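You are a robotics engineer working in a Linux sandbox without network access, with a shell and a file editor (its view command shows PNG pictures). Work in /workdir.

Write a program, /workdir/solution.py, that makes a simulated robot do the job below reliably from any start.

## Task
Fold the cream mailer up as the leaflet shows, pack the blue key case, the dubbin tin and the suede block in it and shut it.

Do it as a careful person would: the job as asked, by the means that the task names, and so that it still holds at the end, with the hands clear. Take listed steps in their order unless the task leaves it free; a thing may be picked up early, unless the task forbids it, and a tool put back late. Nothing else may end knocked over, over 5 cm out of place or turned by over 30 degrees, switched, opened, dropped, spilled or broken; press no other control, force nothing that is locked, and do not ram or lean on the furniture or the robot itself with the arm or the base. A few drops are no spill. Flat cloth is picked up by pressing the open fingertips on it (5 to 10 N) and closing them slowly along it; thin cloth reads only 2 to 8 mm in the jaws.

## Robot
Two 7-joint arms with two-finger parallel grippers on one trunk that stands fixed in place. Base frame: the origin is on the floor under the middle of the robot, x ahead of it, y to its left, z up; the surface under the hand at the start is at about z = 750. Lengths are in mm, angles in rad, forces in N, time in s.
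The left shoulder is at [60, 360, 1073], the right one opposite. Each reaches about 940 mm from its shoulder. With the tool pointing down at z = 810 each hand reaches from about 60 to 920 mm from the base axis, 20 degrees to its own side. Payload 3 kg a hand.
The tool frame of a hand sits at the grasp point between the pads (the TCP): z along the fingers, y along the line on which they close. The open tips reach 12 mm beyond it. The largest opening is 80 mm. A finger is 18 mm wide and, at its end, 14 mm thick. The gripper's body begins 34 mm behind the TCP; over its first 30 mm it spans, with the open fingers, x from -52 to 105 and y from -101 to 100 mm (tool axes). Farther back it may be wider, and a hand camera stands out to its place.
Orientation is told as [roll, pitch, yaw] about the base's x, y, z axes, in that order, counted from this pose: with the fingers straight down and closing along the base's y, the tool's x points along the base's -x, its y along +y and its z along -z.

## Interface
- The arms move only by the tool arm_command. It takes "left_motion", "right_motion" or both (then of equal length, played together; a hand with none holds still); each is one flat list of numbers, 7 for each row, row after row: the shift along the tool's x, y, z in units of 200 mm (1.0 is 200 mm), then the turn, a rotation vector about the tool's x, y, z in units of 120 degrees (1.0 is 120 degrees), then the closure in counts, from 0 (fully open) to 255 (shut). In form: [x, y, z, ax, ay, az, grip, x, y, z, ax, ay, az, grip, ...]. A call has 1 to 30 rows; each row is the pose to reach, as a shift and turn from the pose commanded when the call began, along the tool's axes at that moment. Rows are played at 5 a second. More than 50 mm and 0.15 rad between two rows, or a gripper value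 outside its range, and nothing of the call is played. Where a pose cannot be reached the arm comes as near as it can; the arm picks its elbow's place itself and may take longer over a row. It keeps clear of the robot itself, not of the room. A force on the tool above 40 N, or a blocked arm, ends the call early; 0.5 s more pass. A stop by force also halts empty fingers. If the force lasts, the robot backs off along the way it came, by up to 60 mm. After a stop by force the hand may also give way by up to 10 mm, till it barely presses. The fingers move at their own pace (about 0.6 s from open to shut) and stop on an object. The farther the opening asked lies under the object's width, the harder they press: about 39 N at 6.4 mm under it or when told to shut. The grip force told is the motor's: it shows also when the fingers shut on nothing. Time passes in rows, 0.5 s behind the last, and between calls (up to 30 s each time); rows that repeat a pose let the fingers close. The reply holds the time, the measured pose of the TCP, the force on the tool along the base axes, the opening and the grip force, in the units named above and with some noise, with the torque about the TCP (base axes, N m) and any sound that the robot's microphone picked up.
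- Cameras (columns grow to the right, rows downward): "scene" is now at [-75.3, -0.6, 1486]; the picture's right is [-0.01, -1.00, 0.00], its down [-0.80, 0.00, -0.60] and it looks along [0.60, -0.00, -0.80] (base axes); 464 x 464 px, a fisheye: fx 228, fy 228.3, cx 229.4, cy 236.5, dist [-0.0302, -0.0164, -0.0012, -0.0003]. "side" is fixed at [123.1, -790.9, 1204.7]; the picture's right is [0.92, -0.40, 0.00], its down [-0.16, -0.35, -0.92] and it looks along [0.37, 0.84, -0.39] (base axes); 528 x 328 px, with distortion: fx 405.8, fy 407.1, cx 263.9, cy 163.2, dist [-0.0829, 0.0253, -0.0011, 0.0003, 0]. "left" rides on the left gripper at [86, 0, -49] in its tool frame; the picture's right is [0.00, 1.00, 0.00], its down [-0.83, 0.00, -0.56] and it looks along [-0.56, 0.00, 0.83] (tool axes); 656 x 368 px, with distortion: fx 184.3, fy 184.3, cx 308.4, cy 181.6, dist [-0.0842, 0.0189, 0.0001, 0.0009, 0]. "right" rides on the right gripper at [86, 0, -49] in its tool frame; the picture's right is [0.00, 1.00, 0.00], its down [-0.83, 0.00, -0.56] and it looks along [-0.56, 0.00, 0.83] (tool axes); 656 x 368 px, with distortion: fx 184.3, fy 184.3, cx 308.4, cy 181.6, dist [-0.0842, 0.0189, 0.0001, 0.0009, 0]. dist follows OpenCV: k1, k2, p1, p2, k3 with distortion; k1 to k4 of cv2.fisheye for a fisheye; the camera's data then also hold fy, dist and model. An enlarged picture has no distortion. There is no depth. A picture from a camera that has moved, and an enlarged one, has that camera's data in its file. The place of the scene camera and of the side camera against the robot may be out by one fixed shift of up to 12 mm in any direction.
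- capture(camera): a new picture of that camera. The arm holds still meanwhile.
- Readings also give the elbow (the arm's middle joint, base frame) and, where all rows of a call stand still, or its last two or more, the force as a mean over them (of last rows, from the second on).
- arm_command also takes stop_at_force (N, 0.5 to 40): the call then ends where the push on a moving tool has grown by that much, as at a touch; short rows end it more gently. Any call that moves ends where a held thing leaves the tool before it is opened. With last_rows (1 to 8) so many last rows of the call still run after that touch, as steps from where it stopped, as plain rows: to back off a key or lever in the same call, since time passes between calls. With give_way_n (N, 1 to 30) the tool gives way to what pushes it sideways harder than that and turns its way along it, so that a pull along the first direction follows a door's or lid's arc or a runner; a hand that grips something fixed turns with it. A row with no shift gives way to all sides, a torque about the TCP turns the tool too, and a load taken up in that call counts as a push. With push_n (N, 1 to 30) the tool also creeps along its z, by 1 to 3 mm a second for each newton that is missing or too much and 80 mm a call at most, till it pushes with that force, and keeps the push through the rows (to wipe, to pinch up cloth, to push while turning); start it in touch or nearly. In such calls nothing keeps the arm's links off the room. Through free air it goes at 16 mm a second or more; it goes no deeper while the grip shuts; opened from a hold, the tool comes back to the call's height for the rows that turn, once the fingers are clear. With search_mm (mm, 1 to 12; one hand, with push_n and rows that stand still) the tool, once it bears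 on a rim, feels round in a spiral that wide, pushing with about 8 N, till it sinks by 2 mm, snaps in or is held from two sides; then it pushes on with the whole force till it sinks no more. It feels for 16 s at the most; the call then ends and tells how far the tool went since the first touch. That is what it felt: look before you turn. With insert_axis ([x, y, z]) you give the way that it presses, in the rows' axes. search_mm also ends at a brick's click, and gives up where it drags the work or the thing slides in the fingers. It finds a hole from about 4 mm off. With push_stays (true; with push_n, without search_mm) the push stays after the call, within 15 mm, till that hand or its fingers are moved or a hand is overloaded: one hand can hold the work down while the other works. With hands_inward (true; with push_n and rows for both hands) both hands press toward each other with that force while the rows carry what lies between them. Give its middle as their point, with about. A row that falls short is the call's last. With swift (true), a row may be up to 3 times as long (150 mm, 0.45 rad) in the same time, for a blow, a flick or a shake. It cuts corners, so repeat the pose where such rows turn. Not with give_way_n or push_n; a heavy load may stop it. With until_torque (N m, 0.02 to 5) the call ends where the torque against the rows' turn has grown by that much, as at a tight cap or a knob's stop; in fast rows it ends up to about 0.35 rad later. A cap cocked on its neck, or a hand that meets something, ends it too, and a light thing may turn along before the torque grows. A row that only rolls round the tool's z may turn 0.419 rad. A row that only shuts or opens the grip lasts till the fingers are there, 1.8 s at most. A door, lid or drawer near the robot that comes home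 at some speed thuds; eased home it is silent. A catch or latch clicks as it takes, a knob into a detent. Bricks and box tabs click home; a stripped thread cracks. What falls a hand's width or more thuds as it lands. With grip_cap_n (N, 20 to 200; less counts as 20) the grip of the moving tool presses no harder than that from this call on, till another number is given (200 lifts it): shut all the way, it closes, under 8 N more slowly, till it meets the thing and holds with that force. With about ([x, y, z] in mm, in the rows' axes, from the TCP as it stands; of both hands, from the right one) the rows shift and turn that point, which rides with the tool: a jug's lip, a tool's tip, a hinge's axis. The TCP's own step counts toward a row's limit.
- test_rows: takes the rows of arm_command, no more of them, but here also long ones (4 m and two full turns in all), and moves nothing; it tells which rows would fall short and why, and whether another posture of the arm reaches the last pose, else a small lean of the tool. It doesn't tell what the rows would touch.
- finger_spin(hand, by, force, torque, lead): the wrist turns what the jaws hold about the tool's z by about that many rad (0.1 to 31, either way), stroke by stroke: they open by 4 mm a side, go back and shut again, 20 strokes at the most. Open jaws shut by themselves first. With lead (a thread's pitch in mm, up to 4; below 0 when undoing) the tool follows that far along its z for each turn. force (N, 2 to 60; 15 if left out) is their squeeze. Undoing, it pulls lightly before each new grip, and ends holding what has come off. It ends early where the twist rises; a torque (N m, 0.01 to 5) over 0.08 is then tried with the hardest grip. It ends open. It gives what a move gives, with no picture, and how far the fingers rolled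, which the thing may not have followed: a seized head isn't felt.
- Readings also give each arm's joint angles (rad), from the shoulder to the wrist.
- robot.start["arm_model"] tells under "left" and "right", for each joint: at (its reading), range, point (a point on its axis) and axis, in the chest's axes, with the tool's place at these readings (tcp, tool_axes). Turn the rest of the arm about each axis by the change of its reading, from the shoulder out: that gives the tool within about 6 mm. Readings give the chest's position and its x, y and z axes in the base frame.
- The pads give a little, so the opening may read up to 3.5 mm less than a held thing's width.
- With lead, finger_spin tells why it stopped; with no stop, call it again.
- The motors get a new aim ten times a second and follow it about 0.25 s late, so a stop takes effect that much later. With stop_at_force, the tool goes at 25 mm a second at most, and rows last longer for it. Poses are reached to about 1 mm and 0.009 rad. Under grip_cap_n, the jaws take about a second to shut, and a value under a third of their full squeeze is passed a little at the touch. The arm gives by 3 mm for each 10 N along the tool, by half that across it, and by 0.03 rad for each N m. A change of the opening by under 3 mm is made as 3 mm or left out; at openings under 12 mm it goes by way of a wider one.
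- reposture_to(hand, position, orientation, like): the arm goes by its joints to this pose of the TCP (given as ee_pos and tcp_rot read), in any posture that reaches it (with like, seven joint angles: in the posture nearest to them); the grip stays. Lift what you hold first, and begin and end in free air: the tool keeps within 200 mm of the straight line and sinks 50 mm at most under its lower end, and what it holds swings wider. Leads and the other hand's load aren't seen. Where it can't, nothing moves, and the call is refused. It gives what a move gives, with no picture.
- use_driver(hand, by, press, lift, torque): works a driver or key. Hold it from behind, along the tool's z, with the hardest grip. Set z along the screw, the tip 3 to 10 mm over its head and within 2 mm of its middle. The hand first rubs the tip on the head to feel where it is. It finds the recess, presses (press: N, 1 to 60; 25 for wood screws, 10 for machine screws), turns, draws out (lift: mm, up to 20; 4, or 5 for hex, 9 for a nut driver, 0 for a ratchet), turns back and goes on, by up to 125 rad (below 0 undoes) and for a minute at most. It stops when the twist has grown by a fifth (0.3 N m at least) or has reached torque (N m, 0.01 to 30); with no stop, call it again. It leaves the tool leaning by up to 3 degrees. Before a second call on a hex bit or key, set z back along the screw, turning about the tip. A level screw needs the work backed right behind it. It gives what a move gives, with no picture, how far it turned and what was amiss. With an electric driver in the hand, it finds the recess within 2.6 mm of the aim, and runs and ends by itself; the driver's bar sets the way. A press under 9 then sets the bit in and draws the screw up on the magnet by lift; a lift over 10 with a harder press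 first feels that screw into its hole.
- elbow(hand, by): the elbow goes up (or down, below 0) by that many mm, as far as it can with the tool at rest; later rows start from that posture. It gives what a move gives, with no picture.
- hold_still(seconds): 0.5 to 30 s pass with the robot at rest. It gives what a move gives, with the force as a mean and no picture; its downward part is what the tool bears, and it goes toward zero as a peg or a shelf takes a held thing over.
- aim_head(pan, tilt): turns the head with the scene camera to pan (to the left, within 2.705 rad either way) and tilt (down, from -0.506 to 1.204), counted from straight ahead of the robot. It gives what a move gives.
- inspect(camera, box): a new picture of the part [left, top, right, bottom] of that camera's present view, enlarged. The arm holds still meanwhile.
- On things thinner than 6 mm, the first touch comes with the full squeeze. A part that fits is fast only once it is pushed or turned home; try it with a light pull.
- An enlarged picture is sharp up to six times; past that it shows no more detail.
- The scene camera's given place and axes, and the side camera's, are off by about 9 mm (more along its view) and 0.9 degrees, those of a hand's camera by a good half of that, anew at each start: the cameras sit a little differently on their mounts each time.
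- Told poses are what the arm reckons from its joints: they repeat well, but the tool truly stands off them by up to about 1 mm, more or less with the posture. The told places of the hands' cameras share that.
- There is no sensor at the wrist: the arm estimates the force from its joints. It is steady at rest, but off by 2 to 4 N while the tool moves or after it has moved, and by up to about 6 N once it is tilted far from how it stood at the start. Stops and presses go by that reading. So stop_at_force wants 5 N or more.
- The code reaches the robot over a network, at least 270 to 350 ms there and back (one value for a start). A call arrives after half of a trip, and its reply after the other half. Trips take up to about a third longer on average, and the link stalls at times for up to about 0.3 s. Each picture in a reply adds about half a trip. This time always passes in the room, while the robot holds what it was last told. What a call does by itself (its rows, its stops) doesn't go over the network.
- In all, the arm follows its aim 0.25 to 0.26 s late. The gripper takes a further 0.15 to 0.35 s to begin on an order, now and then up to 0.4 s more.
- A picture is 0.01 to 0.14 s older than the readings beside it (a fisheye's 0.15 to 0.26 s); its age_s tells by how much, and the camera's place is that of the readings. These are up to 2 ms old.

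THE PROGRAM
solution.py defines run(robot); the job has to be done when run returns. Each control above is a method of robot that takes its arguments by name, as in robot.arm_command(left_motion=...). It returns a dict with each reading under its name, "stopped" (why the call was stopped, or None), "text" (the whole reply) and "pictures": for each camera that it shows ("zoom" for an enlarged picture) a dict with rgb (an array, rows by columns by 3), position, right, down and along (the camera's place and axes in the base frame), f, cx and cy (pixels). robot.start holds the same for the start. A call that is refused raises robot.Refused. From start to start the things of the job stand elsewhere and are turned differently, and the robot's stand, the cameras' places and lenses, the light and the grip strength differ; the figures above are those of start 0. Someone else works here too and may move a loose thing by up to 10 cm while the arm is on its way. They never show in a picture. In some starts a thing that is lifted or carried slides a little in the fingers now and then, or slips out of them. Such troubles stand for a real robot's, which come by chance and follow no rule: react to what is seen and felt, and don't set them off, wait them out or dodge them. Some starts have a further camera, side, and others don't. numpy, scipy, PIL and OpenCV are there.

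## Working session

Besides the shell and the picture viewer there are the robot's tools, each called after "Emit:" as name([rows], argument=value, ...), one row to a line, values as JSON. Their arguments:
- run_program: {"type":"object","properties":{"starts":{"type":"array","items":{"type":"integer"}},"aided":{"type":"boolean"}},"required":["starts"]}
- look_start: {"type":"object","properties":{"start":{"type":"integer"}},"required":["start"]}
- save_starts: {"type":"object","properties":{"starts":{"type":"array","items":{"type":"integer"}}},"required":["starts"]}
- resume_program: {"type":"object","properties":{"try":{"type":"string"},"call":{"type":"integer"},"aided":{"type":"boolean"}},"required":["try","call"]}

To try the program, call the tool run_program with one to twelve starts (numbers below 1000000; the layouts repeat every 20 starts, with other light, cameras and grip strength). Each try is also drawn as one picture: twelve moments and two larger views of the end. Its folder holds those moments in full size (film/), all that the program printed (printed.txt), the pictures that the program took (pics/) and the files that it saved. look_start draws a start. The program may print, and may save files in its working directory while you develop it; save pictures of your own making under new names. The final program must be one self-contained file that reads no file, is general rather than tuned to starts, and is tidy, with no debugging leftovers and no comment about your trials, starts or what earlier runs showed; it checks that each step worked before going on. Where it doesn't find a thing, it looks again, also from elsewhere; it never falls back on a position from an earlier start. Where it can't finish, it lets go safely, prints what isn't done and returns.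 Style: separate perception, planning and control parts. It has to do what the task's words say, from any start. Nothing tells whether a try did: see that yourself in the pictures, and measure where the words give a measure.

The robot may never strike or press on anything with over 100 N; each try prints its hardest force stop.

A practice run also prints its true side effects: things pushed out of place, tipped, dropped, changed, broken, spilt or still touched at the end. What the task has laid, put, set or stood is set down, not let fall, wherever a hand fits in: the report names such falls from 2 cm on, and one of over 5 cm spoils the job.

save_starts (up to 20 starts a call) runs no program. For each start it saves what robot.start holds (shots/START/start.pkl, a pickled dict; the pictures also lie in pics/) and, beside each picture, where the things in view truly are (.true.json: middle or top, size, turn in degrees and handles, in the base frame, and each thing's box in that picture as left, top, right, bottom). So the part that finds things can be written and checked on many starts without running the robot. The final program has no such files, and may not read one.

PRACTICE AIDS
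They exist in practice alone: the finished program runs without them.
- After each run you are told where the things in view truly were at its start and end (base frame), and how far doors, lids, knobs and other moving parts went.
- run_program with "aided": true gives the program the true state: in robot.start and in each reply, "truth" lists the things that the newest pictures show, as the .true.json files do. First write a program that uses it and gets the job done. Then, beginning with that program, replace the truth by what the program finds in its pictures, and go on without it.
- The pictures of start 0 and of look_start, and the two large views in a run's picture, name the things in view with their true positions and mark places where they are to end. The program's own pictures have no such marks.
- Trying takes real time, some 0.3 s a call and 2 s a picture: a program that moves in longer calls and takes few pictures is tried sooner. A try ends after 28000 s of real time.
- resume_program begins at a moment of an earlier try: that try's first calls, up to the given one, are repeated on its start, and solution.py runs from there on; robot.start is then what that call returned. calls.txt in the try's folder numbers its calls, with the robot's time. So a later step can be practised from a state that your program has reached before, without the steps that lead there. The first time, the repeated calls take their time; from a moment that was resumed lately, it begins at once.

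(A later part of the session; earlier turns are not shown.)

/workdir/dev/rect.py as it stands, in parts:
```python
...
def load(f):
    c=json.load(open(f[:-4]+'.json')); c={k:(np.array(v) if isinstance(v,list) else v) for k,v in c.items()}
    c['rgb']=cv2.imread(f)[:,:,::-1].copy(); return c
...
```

```bash
cd /workdir; ls runs | tail -3; ls runs/043*/ runs/043*/pics | head -40; head -c 1200 runs/043*/calls.txt; echo; for f in $(ls runs/042*/pics/*zoom*.json | head -3); do cat $f | tr -d ' \n'; echo; done; cat runs/*/printed.txt | grep '!!' | cut -c1-220 | sed 's/[0-9.]\+/N/g' | sort | uniq -c | sort -rn | head -12; cat start0/pics/000_scene.json | tr -d ' \n'
```

```text
041_start17
042_start17
043_start17
runs/043_start17/:
calls.txt
film
film.png
pics
printed.txt
solution.py

runs/043_start17/pics:
215_scene.json
215_scene.png
216_zoom.json
216_zoom.png
218_zoom.json
218_zoom.png
222_side.json
222_side.png
223_zoom.json
223_zoom.png
228_zoom.json
228_zoom.png
233_zoom.json
233_zoom.png
240_zoom.json
240_zoom.png
242_zoom.json
242_zoom.png
246_zoom.json
246_zoom.png
249_zoom.json
249_zoom.png
251_zoom.json
251_zoom.png
1 4.8 s arm_command
2 8.8 s arm_command
3 9.1 s inspect
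4 9.7 s inspect
5 13.9 s arm_command
6 16.5 s arm_command
7 20.0 s arm_command
8 21.2 s arm_command
9 22.8 s arm_command
10 25.8 s arm_command
11 27.9 s arm_command
12 29.4 s arm_command
13 32.8 s arm_command
14 34.0 s arm_command
15 39.9 s arm_command
16 42.5 s arm_command
17 44.8 s arm_command
18 46.5 s arm_command
19 48.4 s arm_command
20 50.1 s arm_command
21 51.7 s arm_command
22 53.6 s arm_command
23 53.9 s inspect
24 56.3 s arm_command
25 56.7 s capture
26 57.2 s inspect
27 59.3 s arm_command
28 61.5 s arm_command
29 63.2 s arm_command
30 64.9 s arm_command
31 66.8 s arm_command
32 69.5 s arm_command
33 71.5 s arm_command
34 73.3 s arm_command
35 76.4 s arm_command
36 78.0 s arm_command
37 79.5 s arm_command
38 80.9 s arm_command
39 83.4 s arm_command
40 83.7 s inspect
41 86.3 s arm_command
42 88.0 s arm_command
43 91.5 s arm_command
44 92.7 s arm_command
45 99.1 s arm_command
46 101.5 s arm_command
47 103.7 s arm_command
48 105.2 s arm_command
49 108.6 s arm_command
50 109.9 s arm_command
51 116.3 s arm_command
52 119.0 s arm_command
53 121.2 s arm_command
54 122.7 s arm_command
55 124.1 s arm_command
56 127.8 s arm_co
{"position":[393.9,-11.0,909.2],"right":[-0.031,0.9991,0.029],"down":[0.86,0.0119,0.5101],"along":[0.5093,0.0407,-0.8597],"f":173.3,"cx":315.0,"cy":183.8,"age_s":0.097}
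{"position":[-58.0,34.8,1526.1],"right":[0.3123,-0.95,0.0],"down":[-0.4835,-0.1589,-0.8608],"along":[0.8178,0.2688,-0.5089],"f":980.2,"cx":-37.2,"cy":-276.7,"age_s":0.187}
{"position":[-58.0,34.8,1526.1],"right":[0.3123,-0.95,0.0],"down":[-0.4835,-0.1589,-0.8608],"along":[0.8178,0.2688,-0.5089],"f":989.1,"cx":95.3,"cy":-209.9,"age_s":0.209}
      9   !! left err N None ['left hand out of reach, approached as far as the arm can: row N (row N: the arm would meet the other arm; short by N mm and N rad)']
      7   !! left err N stopped in row N (left hand): the force on the tool passed its limit at N N (the readings are from after the stop); the commanded pose is now the measured one ['stops so far: N, the hardest at N N', 
      3   !! right err N stopped in row N (right hand): the force on the tool passed its limit at N N (the readings are from after the stop); the commanded pose is now the measured one ['stops so far: N, the hardest at N N',
      3   !! right err N stopped in row N (right hand): the force on the tool passed its limit at N N (the readings are from after the stop); the commanded pose is now the measured one ['stops so far: N, the hardest at N N'
      2   !! right err N stopped in row N (left hand): the force on the tool passed i []
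      2   !! right err N None []
      2   !! right err N None ['right hand out of reach, approached as far as the arm can: row N (row N: the arm would meet the other arm; short by N mm and N rad)', 'stops so far: N, the hardest at N N']
      2   !! left err N stopped in row N (left hand): the force on the tool passed its limit at N N (the readings are from after the stop); the commanded pose is now the measured one ['stops so far: N, the hardest at N N', '
      2   !! left err N stopped in row N (left hand): the force on the tool passed its limit at N N (the readings are from after the stop); the commanded pose is now the measured one ['stops so far: N, the hardest at N N',
      1   !! right err N stopped in row N (right hand): the held thing left the tool []
      1   !! right err N stopped in row N (right hand): the force on the tool passed []
      1   !! right err N stopped in row N (left hand): the force on the tool passed its limit at N N (the readings are from after the stop); the commanded pose is now the measured one ['stops so far: N, the hardest at N N', 
{"position":[-75.3,-0.6,1486.0],"right":[-0.0053,-1.0,0.0],"down":[-0.8009,0.0042,-0.5988],"along":[0.5988,-0.0032,-0.8009],"f":228.0,"cx":229.4,"cy":236.5,"fy":228.3,"dist":[-0.0302,-0.0164,-0.0012,-0.0003],"model":"fisheye","age_s":0.194}
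```

```bash
cd /workdir; python3 -c "
import glob,json
from PIL import Image
seen=set()
for f in sorted(glob.glob('runs/*/pics/*zoom*.png')):
    s=Image.open(f).size
    if s not in seen and len(seen)<12: seen.add(s); print(f,s)
t=json.load(open(glob.glob('shots/17/pics/*scene.true.json')[0]))
for x in t['things'][:20]: print(str(x)[:330])
"; cat dev/ik.py; cat sheet.py
```

```text
runs/002_start0/pics/001_zoom.png (464, 464)
runs/002_start0/pics/007_zoom.png (656, 373)
runs/004_start0/pics/015_zoom.png (528, 328)
{'name': 'cream mailer', 'centre': [403.0, 3.0, 751.0], 'size': [186.0, 113.0, 3.0], 'yaw': -91.0, 'tilt': 0, 'foot_top_z': [750.0, 753.0], 'box': [249, 332, 303, 372]}
{'name': 'blue key case', 'centre': [623.0, 300.0, 758.0], 'size': [95.0, 50.0, 17.0], 'yaw': -105.0, 'tilt': 0, 'foot_top_z': [750.0, 767.0], 'box': [212, 288, 233, 304]}
{'name': 'cream mailer inside', 'top': [407.0, 3.0, 753.0], 'size': [142.0, 86.0], 'yaw': -91.0}
{'name': 'dubbin tin', 'centre': [423.0, -266.0, 758.0], 'size': [48.0, 48.0, 17.0], 'yaw': 6.0, 'tilt': 0, 'foot_top_z': [750.0, 767.0], 'box': [334, 348, 350, 364]}
{'name': 'suede block', 'centre': [618.0, -174.0, 758.0], 'size': [62.0, 30.0, 17.0], 'yaw': -155.0, 'tilt': 0, 'foot_top_z': [750.0, 767.0], 'box': [317, 310, 330, 325]}
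{'name': 'cream mailer left back ear', 'centre': [490.0, 117.0, 751.0], 'handles': [[486.0, 136.0, 751.0]], 'moves': 'turns', 'axis': [1.0, -0.01, 0.0], 'pivot': [492.0, 92.0, 751.0], 'now': 0.0, 'shut_open': [90.0, 0.0], 'box': [245, 323, 261, 335]}
{'name': 'cream mailer left inner wall', 'centre': [405.0, 194.0, 751.0], 'handles': [[405.0, 216.0, 751.0]], 'moves': 'turns', 'axis': [1.0, -0.01, 0.0], 'pivot': [404.0, 164.0, 751.0], 'now': 0.0, 'shut_open': [90.0, 0.0], 'box': [216, 328, 240, 353]}
{'name': 'cream mailer left wall top', 'centre': [404.0, 161.0, 751.0], 'moves': 'turns', 'axis': [1.0, -0.01, 0.0], 'pivot': [404.0, 157.0, 751.0], 'now': 0.0, 'shut_open': [90.0, 0.0]}
{'name': 'cream mailer left outer wall', 'centre': [404.0, 127.0, 751.0], 'moves': 'turns', 'axis': [1.0, -0.01, 0.0], 'pivot': [404.0, 96.0, 751.0], 'now': -0.0, 'shut_open': [90.0, 0.0], 'box': [233, 331, 257, 358]}
{'name': 'cream mailer left lid wing', 'centre': [577.0, 105.0, 751.0], 'handles': [[589.0, 127.0, 751.0]], 'moves': 'turns', 'axis': [1.0, -0.01, 0.0], 'pivot': [574.0, 83.0, 751.0], 'now': 0.0, 'shut_open': [90.0, 0.0], 'box': [254, 307, 268, 324]}
{'name': 'cream mailer back wall', 'centre': [490.0, 2.0, 751.0], 'moves': 'turns', 'axis': [-0.01, -1.0, 0.0], 'pivot': [459.0, 2.0, 751.0], 'now': -0.0, 'shut_open': [90.0, 0.0], 'box': [257, 321, 304, 347]}
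{'name': 'cream mailer left front ear', 'centre': [318.0, 118.0, 751.0], 'handles': [[322.0, 138.0, 751.0]], 'moves': 'turns', 'axis': [1.0, -0.01, 0.0], 'pivot': [316.0, 93.0, 751.0], 'now': -0.0, 'shut_open': [90.0, 0.0], 'box': [232, 355, 249, 371]}
{'name': 'cream mailer lid', 'centre': [575.0, 1.0, 751.0], 'moves': 'turns', 'axis': [-0.01, -1.0, 0.0], 'pivot': [520.0, 2.0, 751.0], 'now': -0.0, 'shut_open': [90.0, 0.0], 'box': [263, 304, 304, 335]}
{'name': 'cream mailer tuck flap', 'centre': [657.0, 0.0, 751.0], 'handles': [[676.0, 0.0, 751.0]], 'moves': 'turns', 'axis': [-0.01, -1.0, 0.0], 'pivot': [630.0, 0.0, 751.0], 'now': -0.0, 'shut_open': [90.0, 0.0], 'box': [269, 297, 305, 315]}
{'name': 'leaflet', 'centre': [775.0, -69.0, 895.0], 'size': [420.0, 136.0, 290.0], 'yaw': -100.0, 'tilt': 0, 'foot_top_z': [750.0, 1040.0], 'box': [258, 227, 360, 319]}
{'name': 'cream mailer front wall', 'centre': [316.0, 4.0, 751.0], 'moves': 'turns', 'axis': [0.01, 1.0, 0.0], 'pivot': [346.0, 3.0, 751.0], 'now': 0.0, 'shut_open': [90.0, 0.0], 'box': [244, 354, 298, 386]}
import pickle,numpy as np
from scipy.optimize import least_squares
exec(open('/workdir/dev/lib.py').read().split('PARTS=')[0])
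AM=pickle.load(open('/workdir/shots/17/start.pkl','rb'))['arm_model']
def fk(h,q):
    m=AM[h]; R=np.eye(3); t=np.zeros(3); pts=[]
    for i in range(7):
        p=np.array(m['point'][i]); pts.append(R@p+t+[0,0,1073])
        a=np.array(m['axis'][i]); Ri=Rot.from_rotvec(a/np.linalg.norm(a)*(q[i]-m['at'][i])).as_matrix()
        t=t+R@(p-Ri@p); R=R@Ri
    return R@m['tcp']+t+[0,0,1073],R@np.array(m['tool_axes']).T,pts
def ik(h,p,R,q0,wm=.02):
    rg=np.array(AM[h]['range']); home=D([15,10,10,140,0,45,0])
    def f(q):
        a,b,_=fk(h,q); return np.r_[(a-p)/20,Rot.from_matrix(b.T@R).as_rotvec()*10,(q-q0)*wm,(q-home)*np.array([1,1,1,0,.3,0,0])*wm*.5]
    r=least_squares(f,np.clip(q0,rg[:,0]+.03,rg[:,1]-.03),bounds=(rg[:,0]+.02,rg[:,1]-.02),max_nfev=60)
    return r.x,np.linalg.norm(r.fun[:6])
def W(p,R,c=(480,0)):
    M=rz(-90); Rw=M@R; return np.array([*c,750.])+M@np.array(p,float)-Rw[:,2]*12,Rw
def follow(h,poses,q=None,n=6):
    q=D([15,10,10,140,0,45,18.]) if q is None else q; p0,R0_,_=fk(h,q)
    for p,R in poses:
        rv=Rot.from_matrix(R0_.T@R).as_rotvec(); worst=0
        for k in np.arange(1,n+1)/n:
            q,e=ik(h,p0+(p-p0)*k,R0_@Rot.from_rotvec(rv*k).as_matrix(),q); worst=max(worst,e)
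        p0,R0_=p,R; pts=fk(h,q)[2]
        print('  ',np.degrees(q).round().astype(int),'err %.2f'%worst,'elbow',pts[3].round(),'wrist',pts[5].round())
    return q
import cv2,glob,sys,numpy as np,os
# usage: sheet.py [run dir or -] [cols] [scale] [from] [to] [step]
a=sys.argv[1:]+[None]*6
d=a[0] if a[0] and a[0]!='-' else sorted(glob.glob('runs/*/'))[-1]
if not os.path.isdir(d): d=sorted(glob.glob('runs/'+d+'*/'))[-1]
cols=int(a[1] or 3); sc=float(a[2] or 1)
fs=[f for f in sorted(glob.glob(d+'/pics/*.png'),key=lambda f:int(os.path.basename(f).split('_')[0])) if not os.path.basename(f).startswith('000')]
fs=fs[int(a[3] or 0):int(a[4]) if a[4] else None:int(a[5] or 1)]
W=int(528*sc);H=int(328*sc);ims=[]
for f in fs:
    i=cv2.imread(f); k=min(W/i.shape[1],H/i.shape[0]); i=cv2.resize(i,None,fx=k,fy=k,interpolation=cv2.INTER_AREA)[:H,:W]
    i=cv2.copyMakeBorder(i,0,H-i.shape[0],0,W-i.shape[1],0); cv2.putText(i,os.path.basename(f)[:-4],(3,14),0,0.5,(0,255,0),1); ims.append(i)
while len(ims)%cols: ims.append(ims[0]*0)
cv2.imwrite('pics/sheet.png',np.vstack([np.hstack(ims[i:i+cols]) for i in range(0,len(ims),cols)]))
print(d,len(fs))
```

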